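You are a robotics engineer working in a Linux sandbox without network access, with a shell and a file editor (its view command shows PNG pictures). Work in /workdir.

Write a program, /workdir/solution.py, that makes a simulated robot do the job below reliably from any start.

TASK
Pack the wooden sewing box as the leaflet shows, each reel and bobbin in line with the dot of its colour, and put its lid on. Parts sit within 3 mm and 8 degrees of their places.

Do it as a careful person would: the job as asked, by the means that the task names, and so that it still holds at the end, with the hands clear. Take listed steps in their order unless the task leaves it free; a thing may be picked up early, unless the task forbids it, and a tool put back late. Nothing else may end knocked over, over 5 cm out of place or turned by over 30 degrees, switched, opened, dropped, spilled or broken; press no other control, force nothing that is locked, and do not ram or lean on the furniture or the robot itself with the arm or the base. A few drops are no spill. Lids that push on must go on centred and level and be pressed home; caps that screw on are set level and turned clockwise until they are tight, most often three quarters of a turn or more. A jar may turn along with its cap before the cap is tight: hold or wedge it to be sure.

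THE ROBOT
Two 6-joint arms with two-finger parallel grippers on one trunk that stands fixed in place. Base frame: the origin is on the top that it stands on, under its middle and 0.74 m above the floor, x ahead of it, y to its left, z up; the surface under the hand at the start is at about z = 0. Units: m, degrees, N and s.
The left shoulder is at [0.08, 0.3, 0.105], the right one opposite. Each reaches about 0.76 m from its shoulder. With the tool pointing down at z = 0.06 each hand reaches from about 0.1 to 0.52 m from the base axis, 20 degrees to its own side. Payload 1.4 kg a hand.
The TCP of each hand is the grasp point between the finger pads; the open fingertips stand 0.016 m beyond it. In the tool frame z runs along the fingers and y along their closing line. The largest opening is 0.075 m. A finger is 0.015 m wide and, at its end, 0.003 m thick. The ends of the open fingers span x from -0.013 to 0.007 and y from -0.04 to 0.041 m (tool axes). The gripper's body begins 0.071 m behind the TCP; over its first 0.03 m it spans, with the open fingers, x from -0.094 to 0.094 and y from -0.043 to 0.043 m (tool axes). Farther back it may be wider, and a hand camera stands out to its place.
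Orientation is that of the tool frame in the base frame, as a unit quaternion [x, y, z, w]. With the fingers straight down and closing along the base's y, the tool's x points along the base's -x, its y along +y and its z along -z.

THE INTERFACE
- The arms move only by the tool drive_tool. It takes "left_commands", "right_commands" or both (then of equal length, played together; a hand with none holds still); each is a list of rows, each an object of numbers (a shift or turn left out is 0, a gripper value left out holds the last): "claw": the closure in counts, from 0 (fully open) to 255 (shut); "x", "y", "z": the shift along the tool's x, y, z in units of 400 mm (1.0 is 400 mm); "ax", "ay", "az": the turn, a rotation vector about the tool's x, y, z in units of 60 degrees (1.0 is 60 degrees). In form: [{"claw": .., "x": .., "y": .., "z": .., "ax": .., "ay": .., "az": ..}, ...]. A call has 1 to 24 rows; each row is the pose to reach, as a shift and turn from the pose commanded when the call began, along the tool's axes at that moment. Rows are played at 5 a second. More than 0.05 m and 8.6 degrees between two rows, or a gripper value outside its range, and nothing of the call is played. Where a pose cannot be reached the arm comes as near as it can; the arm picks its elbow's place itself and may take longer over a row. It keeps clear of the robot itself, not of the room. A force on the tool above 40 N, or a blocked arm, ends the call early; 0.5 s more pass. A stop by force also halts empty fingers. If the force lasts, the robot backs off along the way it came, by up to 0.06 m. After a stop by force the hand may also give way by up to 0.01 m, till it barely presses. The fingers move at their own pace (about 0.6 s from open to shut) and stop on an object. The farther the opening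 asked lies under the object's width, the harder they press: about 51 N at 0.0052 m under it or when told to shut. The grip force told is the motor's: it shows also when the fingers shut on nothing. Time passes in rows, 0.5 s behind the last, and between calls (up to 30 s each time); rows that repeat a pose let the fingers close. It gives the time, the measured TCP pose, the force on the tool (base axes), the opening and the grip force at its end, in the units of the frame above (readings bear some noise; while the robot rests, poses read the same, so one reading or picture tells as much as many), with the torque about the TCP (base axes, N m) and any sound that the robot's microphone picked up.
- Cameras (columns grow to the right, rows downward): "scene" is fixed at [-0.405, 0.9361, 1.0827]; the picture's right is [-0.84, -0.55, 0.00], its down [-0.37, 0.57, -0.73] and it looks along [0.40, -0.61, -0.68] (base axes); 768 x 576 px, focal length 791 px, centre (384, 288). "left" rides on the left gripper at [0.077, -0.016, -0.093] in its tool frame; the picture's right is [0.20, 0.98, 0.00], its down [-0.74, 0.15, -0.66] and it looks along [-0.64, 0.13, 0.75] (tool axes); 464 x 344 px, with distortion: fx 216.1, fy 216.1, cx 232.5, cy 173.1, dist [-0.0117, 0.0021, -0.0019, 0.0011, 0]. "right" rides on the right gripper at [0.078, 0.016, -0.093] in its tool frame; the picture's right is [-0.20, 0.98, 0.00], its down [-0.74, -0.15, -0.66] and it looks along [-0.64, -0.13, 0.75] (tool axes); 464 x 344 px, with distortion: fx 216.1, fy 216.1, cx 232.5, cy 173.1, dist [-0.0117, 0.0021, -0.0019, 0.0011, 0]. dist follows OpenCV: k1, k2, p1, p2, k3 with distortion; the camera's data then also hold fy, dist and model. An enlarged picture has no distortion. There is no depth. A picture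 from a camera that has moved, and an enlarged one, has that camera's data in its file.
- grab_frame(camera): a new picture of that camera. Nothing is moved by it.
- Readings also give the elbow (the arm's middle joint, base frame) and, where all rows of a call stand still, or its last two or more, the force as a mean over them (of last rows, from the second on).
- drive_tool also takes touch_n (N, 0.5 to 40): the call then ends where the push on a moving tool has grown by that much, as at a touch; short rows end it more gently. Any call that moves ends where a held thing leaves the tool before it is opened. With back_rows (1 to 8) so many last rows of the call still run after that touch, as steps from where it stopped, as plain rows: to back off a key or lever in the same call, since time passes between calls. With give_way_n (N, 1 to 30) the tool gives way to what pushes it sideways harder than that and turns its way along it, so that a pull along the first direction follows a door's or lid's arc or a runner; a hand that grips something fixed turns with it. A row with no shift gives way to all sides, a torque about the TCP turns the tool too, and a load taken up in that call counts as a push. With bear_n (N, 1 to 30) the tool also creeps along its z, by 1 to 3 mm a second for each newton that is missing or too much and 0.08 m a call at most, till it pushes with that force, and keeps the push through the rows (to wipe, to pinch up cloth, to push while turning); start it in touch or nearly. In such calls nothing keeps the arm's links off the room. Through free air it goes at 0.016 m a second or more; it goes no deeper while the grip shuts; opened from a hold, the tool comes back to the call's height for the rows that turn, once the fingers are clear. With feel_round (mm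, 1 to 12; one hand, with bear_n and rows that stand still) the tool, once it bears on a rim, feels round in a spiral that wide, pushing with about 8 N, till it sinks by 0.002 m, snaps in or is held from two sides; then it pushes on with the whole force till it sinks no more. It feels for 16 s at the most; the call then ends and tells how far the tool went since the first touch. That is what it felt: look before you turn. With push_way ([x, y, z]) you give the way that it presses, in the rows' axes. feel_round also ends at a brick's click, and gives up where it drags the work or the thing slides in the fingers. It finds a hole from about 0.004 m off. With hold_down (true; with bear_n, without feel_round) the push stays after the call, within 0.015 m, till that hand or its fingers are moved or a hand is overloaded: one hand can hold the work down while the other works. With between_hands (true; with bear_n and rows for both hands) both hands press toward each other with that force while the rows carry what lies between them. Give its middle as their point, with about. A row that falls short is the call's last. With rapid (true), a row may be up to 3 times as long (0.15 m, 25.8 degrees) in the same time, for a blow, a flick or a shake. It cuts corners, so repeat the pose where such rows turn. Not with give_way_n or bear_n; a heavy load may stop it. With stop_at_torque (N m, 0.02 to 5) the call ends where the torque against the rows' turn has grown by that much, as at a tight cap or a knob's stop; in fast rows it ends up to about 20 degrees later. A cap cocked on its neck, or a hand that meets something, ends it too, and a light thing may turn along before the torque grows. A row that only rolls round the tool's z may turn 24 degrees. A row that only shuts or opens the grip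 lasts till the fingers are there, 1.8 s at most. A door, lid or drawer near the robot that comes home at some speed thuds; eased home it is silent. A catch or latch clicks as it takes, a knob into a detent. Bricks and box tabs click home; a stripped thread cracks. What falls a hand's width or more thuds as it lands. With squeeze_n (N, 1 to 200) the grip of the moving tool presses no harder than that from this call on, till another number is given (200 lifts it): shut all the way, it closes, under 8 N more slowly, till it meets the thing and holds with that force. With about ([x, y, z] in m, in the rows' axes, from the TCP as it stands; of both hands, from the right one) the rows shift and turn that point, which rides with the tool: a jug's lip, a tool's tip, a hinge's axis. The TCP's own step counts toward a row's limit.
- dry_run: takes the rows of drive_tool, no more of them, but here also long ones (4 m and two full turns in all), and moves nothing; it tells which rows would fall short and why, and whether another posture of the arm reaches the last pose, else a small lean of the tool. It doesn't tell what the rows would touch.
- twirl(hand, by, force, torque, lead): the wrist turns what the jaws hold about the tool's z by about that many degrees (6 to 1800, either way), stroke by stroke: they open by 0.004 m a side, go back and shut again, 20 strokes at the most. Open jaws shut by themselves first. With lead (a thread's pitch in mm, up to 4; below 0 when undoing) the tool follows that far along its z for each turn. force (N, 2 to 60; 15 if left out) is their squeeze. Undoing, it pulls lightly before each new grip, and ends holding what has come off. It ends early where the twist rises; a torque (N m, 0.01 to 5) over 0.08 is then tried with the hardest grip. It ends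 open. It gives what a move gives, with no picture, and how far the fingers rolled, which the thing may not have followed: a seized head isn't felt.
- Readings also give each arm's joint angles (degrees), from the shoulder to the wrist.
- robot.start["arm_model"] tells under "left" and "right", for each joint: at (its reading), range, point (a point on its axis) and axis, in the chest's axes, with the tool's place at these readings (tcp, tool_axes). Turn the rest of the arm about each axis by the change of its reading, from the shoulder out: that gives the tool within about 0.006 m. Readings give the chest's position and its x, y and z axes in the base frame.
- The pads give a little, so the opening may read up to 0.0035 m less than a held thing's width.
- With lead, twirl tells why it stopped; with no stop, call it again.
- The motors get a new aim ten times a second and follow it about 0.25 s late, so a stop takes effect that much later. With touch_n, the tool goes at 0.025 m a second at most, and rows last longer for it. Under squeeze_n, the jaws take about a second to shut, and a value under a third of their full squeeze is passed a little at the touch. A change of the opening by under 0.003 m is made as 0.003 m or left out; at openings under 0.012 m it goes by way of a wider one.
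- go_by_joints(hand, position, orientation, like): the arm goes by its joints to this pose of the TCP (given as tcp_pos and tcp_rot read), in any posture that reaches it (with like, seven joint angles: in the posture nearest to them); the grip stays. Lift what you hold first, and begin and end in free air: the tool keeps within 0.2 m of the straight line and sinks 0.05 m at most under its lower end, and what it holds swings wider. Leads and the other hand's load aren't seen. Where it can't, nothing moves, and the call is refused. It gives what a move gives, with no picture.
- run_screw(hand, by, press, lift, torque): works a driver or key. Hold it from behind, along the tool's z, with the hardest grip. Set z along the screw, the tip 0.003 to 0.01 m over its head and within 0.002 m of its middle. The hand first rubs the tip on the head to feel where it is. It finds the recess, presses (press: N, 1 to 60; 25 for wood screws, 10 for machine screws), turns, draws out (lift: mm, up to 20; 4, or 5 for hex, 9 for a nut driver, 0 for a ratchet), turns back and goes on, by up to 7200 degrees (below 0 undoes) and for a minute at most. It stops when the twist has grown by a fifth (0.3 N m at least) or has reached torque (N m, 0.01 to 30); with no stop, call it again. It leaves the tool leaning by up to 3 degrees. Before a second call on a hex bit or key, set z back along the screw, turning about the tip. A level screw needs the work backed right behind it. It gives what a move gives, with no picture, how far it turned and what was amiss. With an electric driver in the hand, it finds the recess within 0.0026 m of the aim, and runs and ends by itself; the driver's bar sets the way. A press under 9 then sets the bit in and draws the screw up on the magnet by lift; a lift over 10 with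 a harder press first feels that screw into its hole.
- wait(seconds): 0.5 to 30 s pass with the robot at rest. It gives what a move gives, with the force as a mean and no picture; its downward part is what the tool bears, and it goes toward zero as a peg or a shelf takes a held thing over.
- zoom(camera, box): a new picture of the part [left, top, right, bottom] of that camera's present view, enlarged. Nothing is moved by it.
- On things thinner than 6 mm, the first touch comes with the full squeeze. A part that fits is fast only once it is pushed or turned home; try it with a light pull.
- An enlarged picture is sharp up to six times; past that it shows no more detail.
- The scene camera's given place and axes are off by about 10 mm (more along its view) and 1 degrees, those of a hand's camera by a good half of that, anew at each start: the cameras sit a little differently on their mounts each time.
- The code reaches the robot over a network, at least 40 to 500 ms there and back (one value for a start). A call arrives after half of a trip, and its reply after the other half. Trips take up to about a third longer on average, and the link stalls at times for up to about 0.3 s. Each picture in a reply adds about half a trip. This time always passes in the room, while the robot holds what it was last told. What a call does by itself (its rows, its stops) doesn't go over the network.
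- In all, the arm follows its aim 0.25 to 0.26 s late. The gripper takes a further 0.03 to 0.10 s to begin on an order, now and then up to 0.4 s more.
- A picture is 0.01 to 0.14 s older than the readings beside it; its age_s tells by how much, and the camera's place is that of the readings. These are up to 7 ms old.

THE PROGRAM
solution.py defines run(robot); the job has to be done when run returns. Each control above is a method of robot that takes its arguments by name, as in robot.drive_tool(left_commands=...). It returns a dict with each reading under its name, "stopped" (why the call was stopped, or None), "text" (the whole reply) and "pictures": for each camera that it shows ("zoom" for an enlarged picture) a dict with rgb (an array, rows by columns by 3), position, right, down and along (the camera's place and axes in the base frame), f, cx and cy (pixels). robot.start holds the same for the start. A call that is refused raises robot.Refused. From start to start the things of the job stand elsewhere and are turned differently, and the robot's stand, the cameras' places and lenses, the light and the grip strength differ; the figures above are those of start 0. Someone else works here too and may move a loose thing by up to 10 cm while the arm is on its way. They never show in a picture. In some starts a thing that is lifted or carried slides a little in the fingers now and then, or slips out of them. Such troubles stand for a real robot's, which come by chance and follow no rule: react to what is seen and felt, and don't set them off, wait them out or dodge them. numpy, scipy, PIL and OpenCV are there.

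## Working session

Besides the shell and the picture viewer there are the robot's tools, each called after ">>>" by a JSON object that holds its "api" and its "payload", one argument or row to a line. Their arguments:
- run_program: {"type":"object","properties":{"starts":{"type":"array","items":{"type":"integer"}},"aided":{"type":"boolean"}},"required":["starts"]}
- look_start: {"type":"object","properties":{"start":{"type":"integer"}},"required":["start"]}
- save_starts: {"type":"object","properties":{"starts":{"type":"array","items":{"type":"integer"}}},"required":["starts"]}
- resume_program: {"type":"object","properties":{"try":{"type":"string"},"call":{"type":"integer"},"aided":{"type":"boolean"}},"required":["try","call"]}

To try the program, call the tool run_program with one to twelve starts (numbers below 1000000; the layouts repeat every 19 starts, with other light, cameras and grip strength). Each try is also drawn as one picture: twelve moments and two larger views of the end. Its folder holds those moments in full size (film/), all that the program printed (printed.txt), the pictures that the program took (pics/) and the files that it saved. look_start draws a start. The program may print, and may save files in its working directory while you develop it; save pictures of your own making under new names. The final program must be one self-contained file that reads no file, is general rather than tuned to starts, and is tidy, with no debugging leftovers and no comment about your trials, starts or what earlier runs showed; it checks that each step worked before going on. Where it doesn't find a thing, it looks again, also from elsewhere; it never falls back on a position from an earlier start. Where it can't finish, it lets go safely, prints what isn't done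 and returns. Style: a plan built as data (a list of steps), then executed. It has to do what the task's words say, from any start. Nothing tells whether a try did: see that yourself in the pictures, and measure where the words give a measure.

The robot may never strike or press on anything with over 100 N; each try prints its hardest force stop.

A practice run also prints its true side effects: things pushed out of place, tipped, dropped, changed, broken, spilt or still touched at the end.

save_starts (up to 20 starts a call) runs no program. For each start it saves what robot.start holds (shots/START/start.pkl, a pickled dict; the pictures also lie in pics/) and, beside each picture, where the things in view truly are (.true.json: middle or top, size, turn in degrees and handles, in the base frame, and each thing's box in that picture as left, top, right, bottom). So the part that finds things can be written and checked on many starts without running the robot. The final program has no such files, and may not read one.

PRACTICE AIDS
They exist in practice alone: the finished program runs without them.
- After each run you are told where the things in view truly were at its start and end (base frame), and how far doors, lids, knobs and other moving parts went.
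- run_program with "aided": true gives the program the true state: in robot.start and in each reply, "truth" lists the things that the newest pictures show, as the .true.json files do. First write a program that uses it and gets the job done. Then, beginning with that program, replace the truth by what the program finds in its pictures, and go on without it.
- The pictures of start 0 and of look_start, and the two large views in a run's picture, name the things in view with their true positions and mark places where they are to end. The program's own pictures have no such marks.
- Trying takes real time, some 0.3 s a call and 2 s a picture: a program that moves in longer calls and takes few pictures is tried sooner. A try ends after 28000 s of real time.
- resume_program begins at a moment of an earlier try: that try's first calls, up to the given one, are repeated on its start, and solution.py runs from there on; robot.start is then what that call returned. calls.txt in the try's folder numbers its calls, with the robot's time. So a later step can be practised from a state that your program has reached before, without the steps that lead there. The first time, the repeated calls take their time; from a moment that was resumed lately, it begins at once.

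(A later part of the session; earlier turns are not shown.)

```bash
cd /workdir; cat mod/arm.py mod/planner.py
```

```text
from belief import *
from dev import *  # dev

# ---------------------------------------------------------------- driving an arm

WIDE = 0.075
STIFFNESS = np.array([70, 70, 70, 9, 9, 9])
FRICTION = np.array([0.15, 0.4, 0.33, 0.38, 0.27, 0.18]) * DEG
BACKLASH = np.array([0.45, 0, 0, 0, 0.5, 0.5]) * DEG


class Trouble(Exception):
    """A move or a look did not turn out as planned."""


class NoWay(Trouble):
    """No move was found, and none was made."""


def strides(hand, start, end, pace):
    """Joint angles from start to end, so far apart that each makes one row, easing in and out."""
    fine = np.linspace(start, end, 41)
    T = forward(hand, fine)
    steps = untwist(inv(T[:-1]) @ T[1:], np.zeros(3))
    rows = np.r_[0, np.cumsum(np.maximum(length(steps[:, :3]) / 0.043, length(steps[:, 3:]) / (7.2 * DEG)) / pace + 1e-9)]
    share = np.cumsum(np.r_[0.7, np.ones(int(rows[-1])), 0.3])
    return np.array([np.interp(share / share[-1] * rows[-1], rows, column) for column in fine.T]).T


class Arm:
    """One arm. aim holds the joint angles last commanded; the soft joints trail them by their sag and,
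    in the sense in which they last moved, by their friction."""

    def __init__(self, robot, hand, belief):
        self.robot, self.hand, self.belief = robot, hand, belief
        self.note(robot.start)
        self.aim, self.sense, self.sag = self.q, np.zeros(6), np.zeros(6)

    @property
    def q(self):
        return self.belief.q[self.hand]

    @property
    def tool(self):
        return self.belief.tool(self.hand)

    def note(self, reply):
        self.belief.moved(self.hand, inverse(self.hand, read_pose(reply, self.hand)))
        self.opening = reply[self.hand + '_opening']
        self.force = np.array(reply[self.hand + '_contact_force'])  # dev

    def commands(self, rows, opening=None):
        claw = {} if opening is None else {'claw': float(np.clip(255 * (1 - opening / WIDE), 0, 255))}
        steps = untwist(inv(forward(self.hand, self.aim)) @ forward(self.hand, rows), np.zeros(3))
        for before, after in zip(steps[:, 3:], steps[1:, 3:]):
            after -= 2 * np.pi * unit(after) * (length(after - before) > np.pi)
        steps /= np.repeat([0.4, 60 * DEG], 3)
        return {self.hand + '_commands': [dict(zip(('x', 'y', 'z', 'ax', 'ay', 'az'), step.tolist()), **claw) for step in steps]}

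    def allowed(self, waypoints):
        """Whether the robot would follow a way without coming too near to itself."""
        rows = np.vstack([np.linspace(a, b, n + 1)[1:] for a, b, n in zip([self.aim, *waypoints], waypoints, (3, 14, 3, 2))])
        with contextlib.suppress(self.robot.Refused):
            text = self.robot.dry_run(**self.commands(rows))['text']
            if 'fall short' in text: dev('  DRY', text[:200], self.q / DEG, waypoints[-1] / DEG)  # dev
            return 'fall short' not in text
        return False

    def play(self, rows, opening=None, **options):
        """Commands joint angles, a row for each."""
        if length(untwist(inv(forward(self.hand, self.aim)) @ forward(self.hand, rows[0]), np.zeros(3)) / np.repeat([0.045, 8 * DEG], 3)) > 1.4:
            rows = [*strides(self.hand, self.aim, rows[0], 0.7), *rows[1:]]
        for some in np.array_split(np.array(rows), (len(rows) + 23) // 24):
            try:
                reply = self.robot.drive_tool(**self.commands(some, opening), **options)
            except self.robot.Refused as refusal:
                raise Trouble(f'the {self.hand} arm refused a move: {refusal}') from None
            self.note(reply)
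            self.aim = some[-1]
            if len(reply['text'].split('time:')[0]) > 3: dev('  TEXT', reply['text'].split('time:')[0].strip())  # dev
            if reply['stopped']:
                self.aim, self.sense = self.q, np.zeros(6)
                raise Trouble(f'the {self.hand} arm was stopped: {reply["stopped"]}')

    def lead(self, path):
        """What to command so that the joints follow a path."""
        rows, q = [], self.q
        for goal in path:
            moving = ((goal - q) * self.sense > 0) | (np.abs(goal - q) > np.maximum(BACKLASH / 2, 0.1 * DEG))
            self.sense, q = np.where(moving, np.sign(goal - q), self.sense), np.where(moving, goal, q)
            rows.append(goal + self.sag + FRICTION * self.sense)
        return np.array(rows)

    def sweep(self, path, opening=None):
        """Follows a path through free air, and learns from how far the joints end off it."""
        self.play(self.lead(path), opening)
        lag = np.clip(path[-1] - self.q, -DEG, DEG)
        self.aim, self.sag = self.aim + self.q + lag - path[-1], np.clip(self.sag + 0.4 * lag, -DEG, DEG)
        if np.abs(path[-1] - self.q).max() > 1.2 * DEG: dev('  LAG', (path[-1] - self.q) / DEG, self.force)  # dev

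    def follow(self, waypoints, opening=None):
        """Drives through waypoints in joint angles, slowly on the first and the last leg."""
        legs = zip([self.q, *waypoints], waypoints, (0.5, 1, 0.5))
        self.sweep([q for a, b, pace in legs if np.abs(a - b).max() > 0.01 * DEG for q in strides(self.hand, a, b, pace)], opening)
        if np.abs(waypoints[-1] - self.q).max() > 5 * DEG:
            raise Trouble(f'the {self.hand} arm did not get there')

    def line(self, T, step=12 * MM):
        """Joint angles along a straight line of the tool, about step apart and closer at the end."""
        d = untwist(T @ inv(self.tool), self.tool[:3, 3])
        share = np.cumsum(np.r_[np.ones(int(max(length(d[:3]) / step, length(d[3:]) / (4 * DEG)))), 0.6, 0.25])
        path = self.belief.joints(self.hand, twist(d * share[:, None] / share[-1], self.tool[:3, 3]) @ self.tool)
        if joint_room(path).min() < -1.5 * DEG:
            raise Trouble(f'the {self.hand} arm cannot reach')
        return path

    def glide(self, T, step=8 * MM):
        """Moves straight on toward T, giving way to whatever it meets; tells how far above T it ends."""
        self.play(self.lead(self.line(T, step)))
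        return (self.tool - T)[Z, 3]

    def rise(self, T):
        """Moves straight up to T, and makes sure of it."""
        for _ in range(3):
            self.sweep(self.line(T))
            if (T - self.tool)[Z, 3] < 4 * MM:
                return
        raise Trouble(f'the {self.hand} hand does not come free')

    def home_in(self, T, opening=None):
        """Comes down to T with each joint always from the same side, so that its backlash repeats."""
        path, share = self.line(shift(z=3 * MM) @ T), np.array([1, 0.6, 0.25, 0.08, 0])
        self.sweep(np.vstack([path - BACKLASH, self.belief.joints(self.hand, shift(z=3 * MM * share) @ T) - share[:, None] * BACKLASH]), opening)

    def press(self, T, point, force):
        """Pushes a point that rides with the tool straight down, toward tool pose T, and eases off again."""
        goal = self.lead([self.belief.joints(self.hand, T)])[0]
        lever = untwist(self.belief.tool(self.hand, self.q + 1e-6 * np.eye(6)) @ inv(self.tool), point)[:, Z] / 1e-6
        self.play(np.repeat(strides(self.hand, self.aim, goal - force * lever / STIFFNESS, 0.3), 2, 0))
        dev('  pressed', force, (self.tool - T)[:3, 3] / MM, self.force)
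        self.ease()

    def ease(self):
        """Stays where it is, and pushes on nothing."""
        self.play(strides(self.hand, self.aim, self.q + self.sag, 0.6))

    def grip(self, opening, **options):
        self.play([self.aim], opening, **options)
from arm import *

# ---------------------------------------------------------------- room to move

TILTS = np.arange(-138, 139, 6) * DEG
PINCH = np.array([-1.5, 0, 11]) * MM
GAP, LET_GO, RELAY = 2.5 * MM, 1.5 * MM, 4.0


class Kind:
    """A sort of part. A hold is (height, spin, offset, width, dislike), in mm and degrees; spins is how often it looks
    the same in a turn about its axis, and flips about its side; set down askew by up to lean, it falls onto its foot."""

    def __init__(self, shape, colour, holds, spins=24, flips=2, lean=18):
        self.shape, self.colour, self.round, self.lean = shape, colour, spins > 2, lean * DEG
        height, spin, offset, width, self.dislike = np.array(holds, float).T
        self.widths, self.lowest = width * MM, height.min() * MM
        self.spins = turn(Z, np.arange(spins) * 2 * np.pi / spins)
        self.flips = shift(*shape.centre) @ turn(Y, np.arange(flips) * 2 * np.pi / flips) @ shift(*-shape.centre)
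        self.twins = (self.flips[:, None] @ self.spins).reshape(-1, 4, 4)
        holds = shift(offset * MM, 0, height * MM) @ turn(Z, spin * DEG)
        self.grasps = self.twins @ (holds @ turn(Y, np.pi - TILTS)[:, None] @ shift(*-PINCH))[:, :, None]
        self.outline = shape.points[::1 + len(shape.points) // 150]

    def nearest(self, goal, T):
        """The pose most like T in which the part looks the same as it does at goal."""
        twins = goal @ self.twins
        best = twins[np.einsum('kij,ij', twins[:, :3, :3], T[:3, :3]).argmax()]
        R = best[:3, :3].T @ T[:3, :3]
        return best @ turn(Z, self.round * np.arctan2(R[Y, X] - R[X, Y], R[X, X] + R[Y, Y]))


def heights(width, *levels):
    return [(level, 0, 0, width, 0.25 * i) for i, level in enumerate(levels)]


@functools.cache
def hand_balls(opening):
    """Small balls along the edges of the gripper and its camera; the farther from the fingertips, the larger."""
    z = np.r_[16, 13.4, np.arange(10, -20, -4), np.arange(-22, -73, -7)]
    back, front, thick = (np.interp(-z, -FINGER[:, 0], FINGER[:, i]) for i in (1, 2, 3))
    finger = np.vstack([np.c_[x, y + opening / MM / 2, z] for x, y in (
        (back, 0 * z), (front, 0 * z), (front, thick), (back + 0.3 * thick, 0.7 * thick), ((back + front) / 2, 0.9 * thick))])
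    palm = [(x, y, -70) for x in range(-94, 20, 12) for y in (0, 22, 43)]
    half = np.vstack([np.c_[finger, np.interp(finger[:, Z], (-60, 10), (5, 1.2))], np.c_[palm, np.full(len(palm), 5)],
                      [(83, 17, -100, 23), (52, 10, -108, 24), (20, 10, -110, 28)]])
    return np.vstack([half, half * (1, -1, 1, 1)]) * MM


def carry(T, balls):
    centres = apply(T, balls[:, :3])
    return np.concatenate([centres, np.broadcast_to(balls[:, 3:], (*centres.shape[:-1], 1))], -1)


def gap_between(balls, others):
    a, b = balls[..., :3], others[:, :3]
    apart = np.sqrt(np.abs((a * a).sum(-1)[..., None] + (b * b).sum(-1) - 2 * a @ b.T))
    return ((apart - others[:, 3]).min(-1) - balls[..., 3]).min(-1)


class Terrain:
    """The heights of things as seen from above, and for each height how far each place is from anything higher."""

    CELL, CORNER, SIZE = 1.5 * MM, np.array([-0.09, -0.54]), np.array([560, 860])

    def __init__(self, bodies):
        self.height = np.zeros(self.SIZE, np.float32)
        for hull in sorted((apply(body.T, hull) for body in bodies for hull in body.shape.hulls), key=lambda h: h[:, Z].max()):
            step = 0.5 * MM if hull[:, Z].max() < 0.075 else 0.015
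            corners = np.round((hull[:, 1::-1] - self.CORNER[::-1]) / self.CELL * 16).astype(np.int32)
            cv2.fillConvexPoly(self.height, cv2.convexHull(corners), max(np.ceil(hull[:, Z].max() / step - 0.3) * step, 0.0), shift=4)
        self.levels, self.maps = np.unique(self.height), {}

    def cells(self, points):
        return np.clip(np.round((points[..., :2] - self.CORNER) / self.CELL), 0, self.SIZE - 1).astype(np.int32) @ (self.SIZE[1], 1)

    def top(self, points):
        return self.height.ravel()[self.cells(points)]

    def clearance(self, balls, margin=0.0):
        """The least sideways distance from some balls to anything that reaches up to them."""
        radius, cells = balls[..., 3] + margin, self.cells(balls)
        level, room = np.searchsorted(self.levels, balls[..., Z] - radius, 'right') - 1, np.zeros(cells.shape, np.float32)
        for k in np.flatnonzero(np.bincount(level[level >= 0])):
            if k not in self.maps:
                free = cv2.distanceTransform((self.height <= self.levels[k]).astype(np.uint8), cv2.DIST_L2, 5)
                self.maps[k] = (np.minimum(free, 85) * 3).astype(np.uint8).ravel()
            here = level == k
            room[here] = self.maps[k][cells[here]] * (self.CELL / 3)
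        return (room - radius).min(-1)

    def settle(self, shape, T):
        """A pose raised or lowered till the shape rests on the ground."""
        points = apply(T, shape.points)
        return shift(z=np.percentile(self.top(points) - points[:, Z], 99)) @ T

    def lift(self, kind, T):
        """How far a part has to rise to be free of its neighbours, and the fingers to be free of the part."""
        points, lifts = apply(T, kind.outline), np.arange(0.015, 0.12, 0.005)
        free = self.clearance(carry(shift(z=lifts), np.c_[points, np.full(len(points), 8 * MM)])) > 0
        return max(lifts[free.argmax()], np.ptp(points[:, Z]) - kind.lowest * abs(T[Z, Z]) + 0.012)


LINK_BALLS = (BALLS[:, 0] >= 2) & (BALLS[:, 0] <= 5)


def routes(belief, terrain, hand, goal, load):
    """Ways, as waypoints in joint angles, that take an arm and the balls of its load to a goal; the roomiest first."""
    start, raised = belief.q[hand], np.array([0, 5, 11, 19, 30, 45])[:, None] * DEG * (0, -1, 0, 0, 0, 0)
    folded = [np.r_[q[0], np.array([-25, 115, 65, 0]) * DEG, q[5]] for q in (start, goal)]
    ways = np.array([(start, a, b, goal) for a in (*(start + raised), folded[0]) for b in (*(goal + raised), folded[1])])
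    q = np.concatenate([np.linspace(ways[:, i], ways[:, i + 1], n, axis=1)[:, 1:] for i, n in enumerate((6, 36, 7))], 1)[:, :-1]
    arm, tools = belief.balls(hand, q), belief.tool(hand, q)
    balls = np.concatenate([arm[..., LINK_BALLS, :], carry(tools, load)], -2)
    other, = set(SIDE) - {hand}
    from_ends = np.minimum(*(length(tools[..., :3, 3] - belief.tool(hand, end)[:3, 3]) for end in (start, goal)))
    tight = [terrain.clearance(balls, margin) < 0 for margin in (0.5 * MM, np.minimum(0.3 * from_ends + MM, 0.014)[..., None], 0.025)]
    struck = tight[0] | (gap_between(arm, np.vstack([belief.balls(other), POLE])) < 0)
    leaving = np.cumprod(struck, axis=1).astype(bool) & (np.arange(q.shape[1]) < 4)
    effort = np.abs(np.diff(ways, axis=1)).max(2).sum(1) + 2 * (tools[..., Z, 3].max(1) - tools[..., Z, 3].min())
    cost = effort + (4 * leaving + 2 * tight[1] + 0.03 * tight[2]).sum(1)
    cost[(struck & ~leaving).any(1) | (ways[..., 1].min(1) < LOWEST[1])] = np.inf
    return [list(ways[k, 1:]) for k in np.argsort(cost) if np.isfinite(cost[k])]


# ---------------------------------------------------------------- where and how to hold a part

PARKED = {'left': np.array([75, -35, 125, 70, 0, 0]) * DEG, 'right': np.array([0, -60, 120, 80, 0, 0]) * DEG}


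def opening_for(width, gap):
    return round(float(np.clip(width + 2 * gap, 0.013, WIDE)), 3)


def strain(belief, terrain, hand, tools, width, gap, lift):
    """How awkward it is to come straight down to each of some tool poses (infinite: impossible), and the room at the fingers."""
    shape, tools = tools.shape[:-2], tools.reshape(-1, 4, 4)
    cost, room = np.full(len(tools), np.inf), np.zeros(len(tools))
    i = np.flatnonzero((tools[:, Z, Z] < -0.42) & (np.abs(tools[:, Z, Y]) < 0.4))
    if len(i):
        q = belief.joints(hand, tools[i])
        slack = np.minimum(joint_room(q), joint_room(belief.joints(hand, shift(z=lift) @ tools[i])))
        i, q, slack = (a[slack > 1.5 * DEG] for a in (i, q, slack))
    if len(i):
        room[i] = np.minimum(*(terrain.clearance(carry(tools[i], hand_balls(w))) for w in (round(width, 3), opening_for(width, gap))))
        other, = set(SIDE) - {hand}
        arm = belief.balls(hand, q)
        free = np.min([terrain.clearance(arm[:, LINK_BALLS]), gap_between(arm, np.vstack([belief.balls(other, PARKED[other]), POLE])) - 5 * MM,
                       gap_between(arm[:, BALLS[:, 0] >= 4], np.vstack([FOOT, belief.balls(hand)[:2]])) + 12 * MM], 0)
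        cost[i] = (4 * np.exp(-room[i] / (2 * MM)) + 2.5 * np.exp(-slack / (4 * DEG)) + 3 * np.exp(-np.abs(free) / (15 * MM))
                   + 2 * (1 + tools[i, Z, Z]) + 12 * tools[i, Z, Y] ** 2 + 0.06 * q[:, 5] ** 2
                   + sum(weight * np.exp(-dot(q - bad, q - bad) / (20 * DEG) ** 2) for bad, weight in belief.shunned[hand])
                   + np.where((room[i] > 0) & (free > 5 * MM), 0, np.inf))
    return cost.reshape(shape), room.reshape(shape)


@dataclasses.dataclass
class Move:
    """A way down to a part that lies, or is to lie, at pose T."""
    cost: float
    hand: str = ''
    T: np.ndarray = None
    tool: np.ndarray = None
    width: float = 0.0
    room: float = 0.0
    lift: float = 0.0
    gap: float = 0.0
    final: bool = False

    @property
    def opening(self):
        return opening_for(self.width, self.gap + min(self.room / 2, 2 * self.gap + MM))


class Router:
    """Plans one part's way to its goal, if need be over stops on the table, where the other hand or another grip takes over.
    With no goal, any stop far enough from where the part is will do."""

    def __init__(self, belief, terrain, kind, goal, source):
        self.belief, self.terrain, self.kind, self.goal, self.source = belief, terrain, kind, goal, source
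        self.onward = {hand: np.full(kind.grasps.shape[:2], np.inf) if goal is None else self.table(hand, goal) for hand in SIDE}
        self.stops, self.depth = [], 0

    def strains(self, hand, T, grasps, gap=GAP):
        lift = self.terrain.lift(self.kind, T)
        both = [strain(self.belief, self.terrain, hand, T @ grasps[:, k], width, gap, lift) for k, width in enumerate(self.kind.widths)]
        return *np.stack(both, 2), lift

    def table(self, hand, T):
        """The least strain at a pose for each tilt and hold."""
        grasps = self.kind.grasps[:, :, :len(self.kind.spins) * (1 + (T[Z, Z] < 0.5 and len(self.kind.flips) > 1))]
        return self.strains(hand, T, grasps, LET_GO)[0].min(2)

    def rests(self, lying):
        """Poses on free parts of the table, well apart."""
        kind, rests = self.kind, []
        spots = shift(*np.array(list(itertools.product(np.arange(0.13, 0.4, 0.02), np.arange(-0.3, 0.3, 0.02)))).T)
        if lying:
            turns = turn(Z, np.arange(6) * np.pi / 3) @ shift(-kind.shape.centre[Z], 0, kind.shape.hi[X]) @ turn(Y, 90 * DEG)
        else:
            turns = turn(Z, np.arange(1 if kind.round else 6) * np.pi / 6)
        for R in turns:
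            outline = apply(R, kind.outline) * (1, 1, 0) + (0, 0, MM)
            room = self.terrain.clearance(carry(spots, np.c_[outline, np.zeros(len(outline))]))
            merit = np.minimum(room, 0.05) - 0.2 * length(spots[:, :2, 3] - (0.2, 0))
            if self.goal is None:
                merit[length(spots[:, :2, 3] - self.source[:2, 3]) < 0.08] = -1
            for _ in range(5 if len(turns) == 1 else 2):
                k = np.where(room > 0.012, merit, -1).argmax()
                if room[k] > 0.012 and merit[k] > -1:
                    rests.append(spots[k] @ R)
                    merit[length(spots[:, :2, 3] - spots[k, :2, 3]) < 0.055] = -1
        return rests

    def leans(self, T, anyhow=False):
        """By how many steps of tilt a part may be set down askew at a stop, and the dislike of each."""
        most = int(self.kind.lean / (6 * DEG) + 0.01) if T[Z, Z] > 0.5 else 0
        return [(k, 1.5 * (k / max(most, 1)) ** 2 if abs(k) <= most else 40 + abs(k)) for k in range(-15, 16) if abs(k) <= most or anyhow]

    def widen(self):
        """Adds stops where the part stands, and the next time stops where it lies."""
        self.depth += 1
        if self.depth == 1 or self.kind.round:
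            self.stops += [[T, {hand: self.table(hand, T) for hand in SIDE}, np.inf] for T in self.rests(self.depth > 1)]
        for _ in range(2):
            for stop in self.stops:
                T, tables, _ = stop
                done = self.goal is None and T[Z, Z] > 0.5
                stop[2] = 0 if done else RELAY * (1 + (T[Z, Z] < 0.5)) + min((tables[h] + self.kind.dislike + self.onward[h]).min() for h in SIDE)
            for (T, tables, later), hand in itertools.product(self.stops, SIDE):
                for k, dislike in self.leans(T):
                    self.onward[hand] = np.minimum(self.onward[hand], np.roll(tables[hand], k, 0) + dislike + later)

    def search(self, moves):
        while True:
            best = min(moves(), key=lambda move: move.cost, default=Move(np.inf))
            if best.cost < (RELAY + 1, 4 * RELAY, np.inf)[self.depth] or self.depth == 2:
                return best
            self.widen()

    def take(self, T, nearness=0.0):
        """The best grasp of the part at pose T; with nearness, one that needs little turning of the hand."""
        tools = T @ self.kind.grasps

        def moves():
            for hand, (cost, room, lift) in strains.items():
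                total = cost + (self.onward[hand] + self.kind.dislike)[..., None] + nearness * self.turning(hand, tools)
                k = np.unravel_index(total.argmin(), total.shape)
                yield Move(total[k] + (GAP - gap) / MM * 3, hand, T, tools[k], self.kind.widths[k[1]], room[k], lift, gap)

        for gap in (GAP, LET_GO):
            strains = {hand: self.strains(hand, T, self.kind.grasps, gap) for hand in SIDE}
            if any(np.isfinite(cost).any() for cost, _, _ in strains.values()) and np.isfinite((best := self.search(moves)).cost):
                return best
        return Move(np.inf)

    def put(self, hand, grip, width, nearness=0.0):
        """The best place to bring the part to, held at pose grip in the tool; if nothing else fits, it is set down anyhow."""
        def move(T, poses, dislike, final):
            drops = np.array([0, 2, 5])[:, None]
            lift, tools = self.terrain.lift(self.kind, T), shift(z=drops * MM) @ poses @ inv(grip)
            cost, room = strain(self.belief, self.terrain, hand, tools, width, LET_GO, lift)
            cost = cost + dislike + drops ** 2 / 5 + nearness * self.turning(hand, tools)
            k = np.unravel_index(cost.argmin(), cost.shape)
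            return Move(cost[k], hand, T, tools[k], width, room[k], lift, LET_GO, final)

        def moves(anyhow=False):
            if self.goal is not None:
                yield move(self.goal, self.goal @ self.kind.twins, 0, True)
            for T, _, later in self.stops:
                for k, dislike in self.leans(T, anyhow):
                    poses = T @ self.kind.twins @ twist(np.r_[0, 0, 0, grip[Y, :3] * k * 6 * DEG], self.kind.shape.centre)
                    poses[:, Z, 3] -= apply(poses, self.kind.outline)[..., Z].min(1)
                    yield move(T, poses, dislike + min(later, 100), False)

        best = self.search(moves)
        return best if np.isfinite(best.cost) else self.search(functools.partial(moves, True))

    def turning(self, hand, tools):
        return np.sqrt(np.abs(3 - np.einsum('...ij,ij', tools[..., :3, :3], self.belief.tool(hand)[:3, :3])))
```

```bash
cd /workdir; cat mod/world.py mod/search.py
```

```text
from planner import *

# ---------------------------------------------------------------- the things of the job


@dataclasses.dataclass(eq=False)
class Part:
    """seat is its place in the box (mm, degrees), catch how high above that it can be caught, and play how far off,
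    along and across, it still goes in. T is where it was last seen; it is lost when it was missed there since,
    and vouched for when a search has then found it in that very place."""
    name: str
    kind: Kind
    seat: tuple
    catch: float
    play: tuple
    tight: bool = False
    T: np.ndarray = None
    packed: bool = False
    lost: bool = False
    vouched: bool = False
    tries: int = 0

    @property
    def body(self):
        return Body(self.kind.shape, self.T)


def make_parts():
    """The parts, those first that are the easiest to tell from the rest."""
    flat = [(22, 0, 0, 8, 0), (28, 0, 0, 8, 0.25), (22, 90, 0, 40, 1), (28, 90, 0, 40, 1.25)]
    along = [(height, 0, offset, 5, abs(offset) / 25 + height / 30 - 1) for height in (30, 38) for offset in (0, -25, 25, -50, 50, -68, 68)]
    return [Part('lid', Kind(LID, 'lid', heights(16, 22), 2, 1, 0), (0, 0, RIM - 6, 0), 6, (1.1, 1.1), True),
            Part('tape measure', Kind(TAPE, 'pink', heights(48, 14.5, 12.8)), (-34, -2, FLOOR, 0), 5.7, (1.6, 1.6)),
            Part('pincushion', Kind(CUSHION, 'green', heights(40, 17.5, 20.5, 14.8), flips=1), (100, 52, FLOOR, 0), 7.6, (0.9, 0.9)),
            Part('needle tube', Kind(TUBE, 'purple', heights(16, 34, 43), lean=6), (100, -26, FLOOR, 0), 15.6, (0.9, 0.9)),
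            Part('divider', Kind(DIVIDER, 'beech', along, 2, 2, 0), (64, 0, FLOOR, 90), 46.1, (6, 0.85)),
            *(Part(f'{t} reel', Kind(reel_shape(t), t, heights(30, 26, 33)), (0, 50, FLOOR, 0), 26.1, (1.5, 1.5)) for t in THREADS[::-1]),
            Part('chalk', Kind(CHALK, 'chalk', flat, 2, 4, 6), (100, -62, FLOOR, 0), 13.4, (1.1, 0.8)),
            Part('thimble', Kind(THIMBLE, 'brass', heights(18, 8, 11), flips=1), (100, 6, 26.6, 0), 12, (2, 2)),
            *(Part(f'{t} bobbin', Kind(bobbin_shape(t), t, heights(20, 7.4, 8.6, 9.8)), (0, -56, SHELF, 0), 9.2, (1.3, 1.3), True)
              for t in THREADS[::-1])]


BOX_AREA, BOARD_AREA, LID_AREA = ((0.14, 0.55), (-0.08, 0.42)), ((0.14, 0.55), (-0.38, 0.1)), ((0.12, 0.56), (0.22, 0.72))
PART_AREAS = (((0.27, 0.57), (-0.38, 0.13)), ((0.01, 0.32), (-0.38, 0.13)))
UNEXPLORED = Body(Shape([(100, 520, -400, 700, 0, 70, 'table'), (520, 760, -400, 700, 0, 250, 'paper')], pitch=100), np.eye(4))
ASIDE = {hand: np.array([(base, *bend, 0, 0) for base in bases for bend in ((-60, 120, 80), (-35, 125, 70), (-75, 150, 45), (0, 80, 80))]) * DEG
         for hand, bases in (('left', (75, 0, 40, 110, 140, -35)), ('right', (0, 30, 60)))}


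def grid(area, n=7, height=0.02):
    return np.array([(x, y, height) for x in np.linspace(*area[0], n) for y in np.linspace(*area[1], n)])


def around(point, reach):
    return (point[X] - reach, point[X] + reach), (point[Y] - reach, point[Y] + reach)


class World:
    """What is known of the table, and the looks that keep it up to date."""

    def __init__(self, robot):
        self.robot, self.belief = robot, Belief(robot.start)
        self.arms = {hand: Arm(robot, hand, self.belief) for hand in SIDE}
        self.gain = {name: white_balance(picture['rgb']) for name, picture in robot.start['pictures'].items()}
        self.lens = {name: View(name, picture, self.gain[name]) for name, picture in robot.start['pictures'].items()}
        self.parts = {part.name: part for part in make_parts()}
        self.landmarks, self.leaflet, self.wall, self.dots = {}, None, -0.39, np.zeros((5, 5))
        self.surveyed, self.held, self.holder = False, None, None

    # ------------------------------------------------------------ bodies

    def landmark(self, name):
        return Body(self.landmarks[name], self.belief.place(name))

    def goal(self, part):
        x, y, z, yaw = part.seat
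        if part.kind.colour in THREADS:
            x = COLUMNS[self.threads().index(part.kind.colour)]
        return self.belief.place('box') @ shift(x * MM, y * MM, z * MM) @ turn(Z, yaw * DEG)

    def threads(self):
        """The dots' colours from one end of the shelf to the other."""
        return tuple(THREADS[k] for k in linear_sum_assignment(self.dots)[1])

    def load(self, x=None):
        return self.belief.tool(self.holder, x=x) @ self.belief.place('load', x)

    def things(self, *but):
        for part in self.parts.values():
            if part.packed or part is self.held:
                part.T = self.goal(part) if part.packed else self.load()
        return [part.body for part in self.parts.values() if part.T is not None and part not in but]

    def fixtures(self, *but):
        return [STAND, POSTS, *filter(None, [self.leaflet]), *(self.landmark(name) for name in self.landmarks if name not in but)]

    def scenery(self, view, *but):
        """All bodies that a view may show, but for some."""
        bodies = [TABLE, *self.fixtures(*but), *self.things(*but)]
        if view.name in SIDE:
            bodies += [Body(PALM, view.tool), *fingers(view.tool, view.opening)]
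        return bodies

    def terrain(self, *but):
        wall = Body(Shape([(-90, 760, -600, self.wall / MM, 0, 600, 'table')], pitch=100), np.eye(4))
        return Terrain([wall, *self.fixtures(), *self.things(self.held, *but), *([] if self.surveyed else [UNEXPLORED])])

    # ------------------------------------------------------------ moving about

    def travel(self, hand, goal, opening=None, then=()):
        """Takes an arm to some joint angles, if it can then go on to others."""
        arm = self.arms[hand]
        if np.abs(goal - arm.q).max() > 0.8 * DEG:
            balls = hand_balls(round(max(arm.opening, opening or 0), 2))[::2]
            if self.held and hand == self.holder:
                points = apply(self.belief.place('load'), self.held.kind.outline[::2])
                balls = np.vstack([balls, np.c_[points, np.full(len(points), MM)]])
            for way in routes(self.belief, self.terrain(), hand, goal, balls)[:12:3]:
                if arm.allowed([*way, *then]):
                    return arm.follow(way, opening)
            raise NoWay(f'no free way for the {hand} arm')

    def park(self, *hands):
        for hand in hands:
            self.travel(hand, PARKED[hand])

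    def unblock(self, points):
        """Moves the arms to where they hide the fewest of some points from the scene camera."""
        eye = self.belief.camera('scene')[:3, 3]
        rays = unit(points - eye)
        for hand, postures in ASIDE.items():
            balls = self.belief.balls(hand, np.vstack([self.belief.q[hand], postures]))
            centres = balls[..., :3] - eye
            hidden = ((centres ** 2).sum(-1)[..., None] - (centres @ rays.T) ** 2 < (balls[..., 3:] + 0.01) ** 2).any(1).mean(1)
            cost = hidden[1:] + 0.015 * length(postures - self.belief.q[hand]) + 0.02
            for k in np.argsort(cost)[:np.sum(cost < hidden[0])]:
                with contextlib.suppress(NoWay):
                    self.travel(hand, postures[k])
                    break

    def visit(self, hand, point, side=0.0, distance=0.18):
        """Turns a hand's camera on a point, from so far to the side; tells whether it could."""
        out = point - SHOULDER[hand]
        yaw, tilt, far = np.array(list(itertools.product(np.arange(-75, 76, 15) * DEG, np.arange(0, 46, 15) * DEG, (0.1, 0.13, 0.17, 0.22)))).T
        tools = shift(*point) @ turn(Z, np.arctan2(out[Y], out[X]) + yaw) @ turn(Y, np.pi - tilt) @ shift(0.35 * far - 0.04, 0, -far)
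        q, (other,) = self.belief.joints(hand, tools), set(SIDE) - {hand}
        cost = np.where((joint_room(q) > 3 * DEG) & (tools[:, Z, 3] > 0.11), np.abs(yaw - side) + tilt + 8 * np.abs(far - distance), np.inf)
        for k in np.argsort(cost)[:min(np.isfinite(cost).sum(), 4)]:
            with contextlib.suppress(NoWay):
                self.park(other)
                self.travel(hand, q[k], opening=WIDE)
                return True
        return False

    # ------------------------------------------------------------ looking

    def picture(self, name, points=None, most=6.0):
        """A view of a camera, enlarged up to most times to hold some points."""
        if points is None:
            picture = self.robot.grab_frame(camera=name)['pictures'][name]
        else:
            lens = self.lens[name]
            lens.T = self.belief.camera(name)
            uv = np.clip(lens.project(points), 0, lens.size)
            size = np.clip((np.ptp(uv, axis=0) / lens.size).max(), 1 / most, 1) * lens.size
            corner = np.clip((uv.min(0) + uv.max(0) - size) / 2, 0, lens.size - size)
            picture = self.robot.zoom(camera=name, box=np.r_[corner, corner + size].astype(int).tolist())['pictures']['zoom']
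        view = View(name, picture, self.gain[name])
        if name in SIDE:
            self.belief.moved(name, inverse(name, view.T @ inv(self.belief.origin[name])))
            view.tool, view.opening = self.belief.tool(name), self.arms[name].opening
        view.T = self.belief.camera(name)
        for hand in set(SIDE) - {name}:
            view.hide(self.belief.balls(hand)[1:])
        view.hide(POLE)
        view.truth = self.robot.truth  # dev
        return view

    def align(self, view, *but):
        """Corrects the belief by the landmarks in a view, and tells how well each one showed."""
        scores, board = {}, self.belief.place('board') if 'board' in self.landmarks else None
        for name in [name for name in self.landmarks if name not in but]:
            body = self.landmark(name)
            if view.shows(view.project(apply(body.T, body.shape.points[::7]))).mean() > 0.03:
                fit = self.belief.learn(view, functools.partial(self.belief.place, name), [body], self.scenery(view, name, *but))
                scores[name] = fit.score if fit.count >= 40 else 0.0
                if view.name in SIDE:
                    view.tool = self.belief.tool(view.name)
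        if board is not None:
            for thing in (*self.parts.values(), self.leaflet):
                if thing and thing.T is not None:
                    thing.T = self.belief.place('board') @ inv(board) @ thing.T
        return scores

    def overview(self, area, *but):
        self.unblock(grid(area))
        view = self.picture('scene', grid(area))
        self.align(view, *but)
        return view

    def calibrate(self, hand):
        """Finds how the camera sits on a hand, from its open fingers."""
        view = self.picture(hand, apply(self.belief.tool(hand), [(x, y, z) for x, z in ((0.01, 0.035), (-0.05, -0.05)) for y in (-0.06, 0.06)]))
        fit = self.belief.learn(view, lambda x: self.belief.tool(hand, x=x), fingers(view.tool, view.opening, 5),
                                fingers(view.tool @ shift(z=-0.1 * MM), view.opening + 0.2 * MM), 0.3)
        return fit.score
from world import *

# ---------------------------------------------------------------- finding things

SURE, LIKELY = 0.66, 0.55
LEVEL, ASKEW = spread((0, 0, 0.5), (0.5, 0.5, 0)), spread((2, 2, 2), (10, 10, 10))
HOLDERS = {DIVIDER: shift(0.122, 0, 0.006) @ turn(Z, 90 * DEG), CHALK: shift(0.01, 0.093, 0.006) @ turn(Z, 90 * DEG)}
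PARTS_AREA = (0.01, 0.57), (-0.38, 0.13)


class Finder(World):
    """Finds the box, the board, the leaflet and the parts, wherever they are."""

    def best_rectangle(self, view, shape, height, area, *but):
        """The pose of a box, board or lid anywhere in an area, and the share of its edges that the view shows."""
        others, found = self.scenery(view, *but), [(None, 0.0)]
        for T in shift(z=6 * MM * (shape is LID)) @ np.array(rectangles(view, shape.hi[:2], height, area, 7)):
            for twin in (T, T @ turn(Z, np.pi))[:1 + (shape is not LID)]:
                for cov in (spread((7, 7, 4), (0.6, 0.6, 2)), spread(4, 0.7)):
                    fit = Fit(view, [Body(shape, twin)], others, twin[:3, 3], cov)
                    twin = fit.motion @ twin
                    if fit.score < 0.25:
                        break
                found.append((twin, fit.score * min(fit.count / 150, 1)))
            if max(score for _, score in found) > 0.62:
                break
        return max(found, key=lambda f: f[1])

    def find_rectangle(self, shape, height, area, *but):
        for widen in (0, 0.05, 0.12):
            wider = tuple((lo - widen, hi + widen) for lo, hi in area)
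            view = self.overview(wider, *but)
            T, score = self.best_rectangle(view, shape, height, wider, *but)
            if score > 0.45:
                return T, view
        raise Trouble('the box, its lid or the board is not to be seen')

    def find_landmark(self, name, shape, height, area):
        T, view = self.find_rectangle(shape, height, area, name)
        self.landmarks[name] = shape
        self.belief.put(name, shift(*T[:2, 3]) @ turn(Z, np.arctan2(T[Y, X], T[X, X])), spread((8, 8, 0), (0, 0, 1.5)))
        self.align(view)
        return view

    def find_leaflet(self):
        """The leaflet stands behind the board and the box, leaning back."""
        board = self.belief.place('board')
        view = self.overview(((board[X, 3] + 0.14, board[X, 3] + 0.34), (board[Y, 3] + 0.03, board[Y, 3] + 0.56)))
        guesses = board @ shift(0.165, np.array([0.3, 0.25, 0.35, 0.2, 0.4]), 0.002) @ turn(Y, -58 * DEG)
        fits = [(Fit(view, [Body(LEAFLET, T)], self.scenery(view), T[:3, 3], spread((8, 18, 0.5), (0.1, 1, 2))), T) for T in guesses]
        fit, T = max(fits, key=lambda f: f[0].score)
        self.leaflet = Body(LEAFLET, fit.motion @ T if fit.score > 0.5 else guesses[0])

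    def read_dots(self, view):
        points = apply(self.belief.place('box'), np.array([(x, DOT_ROW, SHELF) for x in COLUMNS]) * MM)
        uv, clear = view.project(points), cast(view.eye, unit(points - view.eye), self.scenery(view))[0] > length(points - view.eye) - 2 * MM
        colours, expected = sample(view.rgb, uv), RGB[[PAINTS.index(t) for t in THREADS]]
        self.dots += (clear & view.shows(uv))[:, None] * length(colours[:, None] - expected)

    def ground(self, point):
        """The height of the table, board, floor, shelf or lid under a point."""
        tops = [0.0]
        for body in (*map(self.landmark, self.landmarks), *(b for b in self.things() if b.shape is LID)):
            blocks, p = body.shape.blocks, apply(inv(body.T), point)[:2]
            wide = (np.ptp(blocks[:, :2], axis=2) > 0.04) & (blocks[:, :2, 0] < p) & (p < blocks[:, :2, 1])
            tops += list(blocks[wide.all(1), Z, 1] + body.T[Z, 3])
        return max(tops)

    def resting(self, part, view, seed, pitch, yaw):
        """A part, so turned, that rests where a view sees the point seed."""
        shape, ray = part.kind.shape, seed - view.eye
        R = turn(Z, yaw) @ turn(Y, pitch) @ shift(*-shape.centre)
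        for _ in range(2):
            seed = view.eye + ray * (self.ground(seed) - apply(R, part.kind.outline)[:, Z].min() - view.eye[Z]) / ray[Z]
        return Body(shape, shift(*seed) @ R)

    def postures(self, part, view, seed):
        """Likely poses of a part at a seed, each with the freedom that goes with it: standing, lying or leaning."""
        kind, others = part.kind, self.scenery(view, part)
        for pitches, yaws, freedom in (((0,), range(0, 1 if kind.round else 180, 20), LEVEL),
                                       ((90,), range(0, 180 if len(kind.flips) > 1 else 360, 36), LEVEL), ((20, 45), range(0, 360, 72), ASKEW)):
            cov = freedom + spread((4, 4, 0), (0, 0, 15))
            patches = [Patch(view, self.resting(part, view, seed, p * DEG, yaw * DEG), others, kind.colour) for p in pitches for yaw in yaws]
            T, match = max((patch.search(cov, 3) for patch in patches if patch.seen > 0.15), key=lambda t: t[1], default=(None, 0))
            if match > 0.25:
                sighting = Sighting(view, Body(kind.shape, T), others, kind.colour, cov * 0.5)
                if sighting.quality > 0.42:
                    yield sighting.T, freedom

    def confirm(self, part, T, freedom, views):
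        """A part's pose as all views that show it there have it, and how well they agree with it."""
        shape, cov, votes = part.kind.shape, freedom + spread((3, 3, 0), (0, 0, 4)), []
        for view in views:
            body, others = Body(shape, T), self.scenery(view, part)
            if view.shows(view.project(body.corners)).any() and Patch(view, body, others, part.kind.colour).seen > 0.3:
                sighting = Sighting(view, body, others, part.kind.colour, cov)
                votes.append(((sighting.match + sighting.score) / 2, sighting.seen * min(view.pixels_per_metre(body.centre) * MM, 1.5)))
                if votes[-1][0] > LIKELY:
                    T, cov = sighting.T, sighting.cov + spread((1.5, 1.5, 0), (0, 0, 1)) + 0.1 * freedom
                elif len(votes) > 1 and max(votes)[0] < LIKELY:
                    break
        quality, weight = np.array([(0.3, 0.2), *votes]).T
        doubt = buried(apply(T, part.kind.outline), [*self.fixtures(), *self.things(part)]) + 0.05 * (freedom is ASKEW)
        return T, quality @ weight / weight.sum() - doubt

    def candidates(self, part, views, area):
        shape, wooden = part.kind.shape, [self.landmark(name) for name in self.landmarks]
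        if shape in HOLDERS:
            yield self.belief.place('board') @ HOLDERS[shape], LEVEL
        for view in views:
            known = [*self.things(part), self.leaflet, STAND, POSTS, *(fingers(view.tool, view.opening) if view.name in SIDE else [])]
            for seed in blobs(view, part.kind.colour, min(shape.hi[X], 0.02), shape.centre[Z] + 5 * MM, area, known, wooden, 3):
                yield from self.postures(part, view, seed)

    def find(self, part, views, area, least, witnesses=()):
        """Looks for a part in some views; others may bear out what they show."""
        best = None, least
        for T, freedom in self.candidates(part, views, area):
            best = max(best, self.confirm(part, T, freedom, [*views, *witnesses]), key=lambda b: b[1])
            if best[1] > SURE:
                break
        if best[0] is not None:
            part.T, part.lost = best[0], False
            part.quality = best[1]  # dev
        return best[0] is not None

    def glance(self, hand, point, side=0.0, distance=0.18):
        """A view of a point from a hand's camera, if that hand gets there."""
        if not self.visit(hand, point, side, distance):
            return []
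        view = self.picture(hand)
        self.align(view)
        return [view]

    def glimpse(self, point, side=0.0, distance=0.16):
        """A view of a point from the hand that is nearer to it, or else from the other."""
        first, second = sorted(SIDE, key=lambda hand: length(self.arms[hand].tool[:3, 3] - point) + length(SHOULDER[hand] - point))
        return self.glance(first, point, side, distance) or self.glance(second, point, side, distance)

    def looks(self, point):
        """Views of the place round a point and then of the whole table, each with the area to search in it."""
        if point is not None:
            yield [self.overview(around(point, 0.14))], around(point, 0.14)
            for side in (0, 0.9, -0.9):
                yield self.glimpse(point * (1, 1, 0), side, 0.2), around(point, 0.16)
        for x, y in itertools.product((0.13, 0.43), (-0.25, 0.05, 0.35)):
            yield [self.overview(around((x, y), 0.17))], around((x, y), 0.17)
        for y, x in itertools.product((-0.15, 0, -0.3, 0.15, 0.35), (0.45, 0.3, 0.13)):
            yield self.glimpse(np.array([x, y, 0]), 0, 0.2), around((x, y), 0.14)

    def hunt(self, part):
        """Looks for a part that was not seen or is no longer where it was, till a second, closer look bears it out."""
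        last, seen = part.T, []
        if part.kind.shape is LID:
            part.T, part.lost = self.find_rectangle(LID, 0.018, around(last[:3, 3], 0.28), part)[0], False
        for views, area in self.looks(None if last is None else part.body.centre) if part.lost else ():
            if self.find(part, views, area, LIKELY - 0.07, seen[-3:]):
                closer = self.glimpse(part.body.centre, 0.5, 0.13)
                closer += [self.picture(view.name, part.body.centre + grid(around((0, 0), 0.04), 2, 0), 3) for view in closer]
                dev('  hunt', part.name, part.body.centre / MM, f'{part.quality:.2f}', len(seen))
                if self.find(part, closer[::-1] + views, around(part.body.centre, 0.025), LIKELY - 0.03):
                    break
                part.T, part.lost = last, True
            seen += views
        if part.lost:
            raise Trouble(f'the {part.name} is not to be seen')
        dev('  found', part.name, part.body.centre / MM, part.T[Z, :3])
        part.vouched = last is not None and length(part.body.centre - apply(last, part.kind.shape.centre)) < 6 * MM

    def review(self, view, part):
        """Follows up the loose neighbours of a part that a view does not show where they were."""
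        for other in self.neighbours(part, 0.16):
            patch = Patch(view, other.body, self.scenery(view, other), other.kind.colour)
            if patch.seen > 0.6 and (match := patch.search(spread((2.5, 2.5, 1), 2), 2)[1]) < 0.3:
                before = other.body.centre  # dev
                self.find(other, [view], around(other.body.centre, 0.13), LIKELY + 0.05)
                dev('  review', other.name, f'{match:.2f}', (other.body.centre - before) / MM)

    def neighbours(self, part, reach):
        """The loose parts near a part, the nearest first."""
        loose = [other for other in self.parts.values() if other.T is not None and not other.packed and other.kind.shape is not LID]
        apart = {other: length(apply(other.T, other.kind.outline) - part.body.centre).min() for other in loose if other is not part}
        return sorted((other for other in apart if apart[other] < reach), key=apart.get)

    def check_landmarks(self):
        """Finds the box and the board again, if they are no longer where they were."""
        for name, height in (('box', RIM * MM), ('board', 6 * MM)):
            middle = self.belief.place(name)[:3, 3]
            self.belief.loosen(name, spread((1, 1, 0), (0, 0, 0.3)))
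            self.unblock(grid(around(middle, 0.14)))
            score = self.align(self.picture('scene', grid(around(middle, 0.17)))).get(name, 0)
            dev('  landmark', name, f'{score:.2f}')
            if score < 0.4:
                with contextlib.suppress(Trouble):
                    self.find_landmark(name, self.landmarks[name], height, around(middle, 0.27))
                    dev('  REFOUND', (self.belief.place(name)[:3, 3] - middle) / MM)

    # ------------------------------------------------------------ the first look round

    def wake(self):
        """Lifts the hands out of the way, and finds how the cameras sit."""
        for arm in self.arms.values():
            if arm.tool[Z, 3] < 0.16:
                arm.follow([arm.q - np.array([0, 20, 0, 0, 0, 0]) * DEG])
        self.park(*SIDE)
        for hand in SIDE:
            if not any(self.calibrate(hand) > 0.3 for _ in range(2)):
                raise Trouble(f'the {hand} camera does not show its fingers')
        self.belief.learn(self.picture('scene'), lambda x: np.eye(4), [STAND], [TABLE, POSTS])

    def find_box(self):
        """Finds the box, its lid, the board and the leaflet, and reads the dots."""
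        views = [self.find_landmark('box', box_shape(), RIM * MM, BOX_AREA)]
        self.find_landmark('board', BOARD, 6 * MM, BOARD_AREA)
        self.wall = min(self.wall, self.belief.place('board')[Y, 3] - 0.3)
        self.find_leaflet()
        self.parts['lid'].T = self.find_rectangle(LID, 0.018, LID_AREA, self.parts['lid'])[0]
        for side in (0, -0.8):
            views += self.glance('left', self.belief.place('box')[:3, 3], side)
        for view in views:
            self.read_dots(view)
        if (self.dots.argmin(1) != linear_sum_assignment(self.dots)[1]).sum() > 1:
            raise Trouble('the dots are hard to tell apart')
        self.landmarks['box'] = box_shape(self.threads())
        dev('dots', self.threads(), self.dots.argmin(1))

    def find_parts(self):
        """Finds the parts; one that stays hidden is searched for when its turn comes."""
        views = [self.overview(area) for area in PART_AREAS]
        for hand, x, y, side in (('left', 0, 0.08, 0), ('right', -0.1, 0, 0), ('right', 0.05, 0, 0.6), ('right', 0.03, -0.08, -0.4)):
            views += self.glance(hand, self.belief.place('board')[:3, 3] + (x, y, 0), side)
        for least, part in itertools.product((LIKELY + 0.05, LIKELY - 0.05), self.parts.values()):
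            if part.T is None:
                part.lost = not self.find(part, views, PARTS_AREA, least)
        for part in self.parts.values():
            if part.lost:
                dev('unseen', part.name)
                with contextlib.suppress(Trouble):
                    self.hunt(part)
        self.surveyed = True
```

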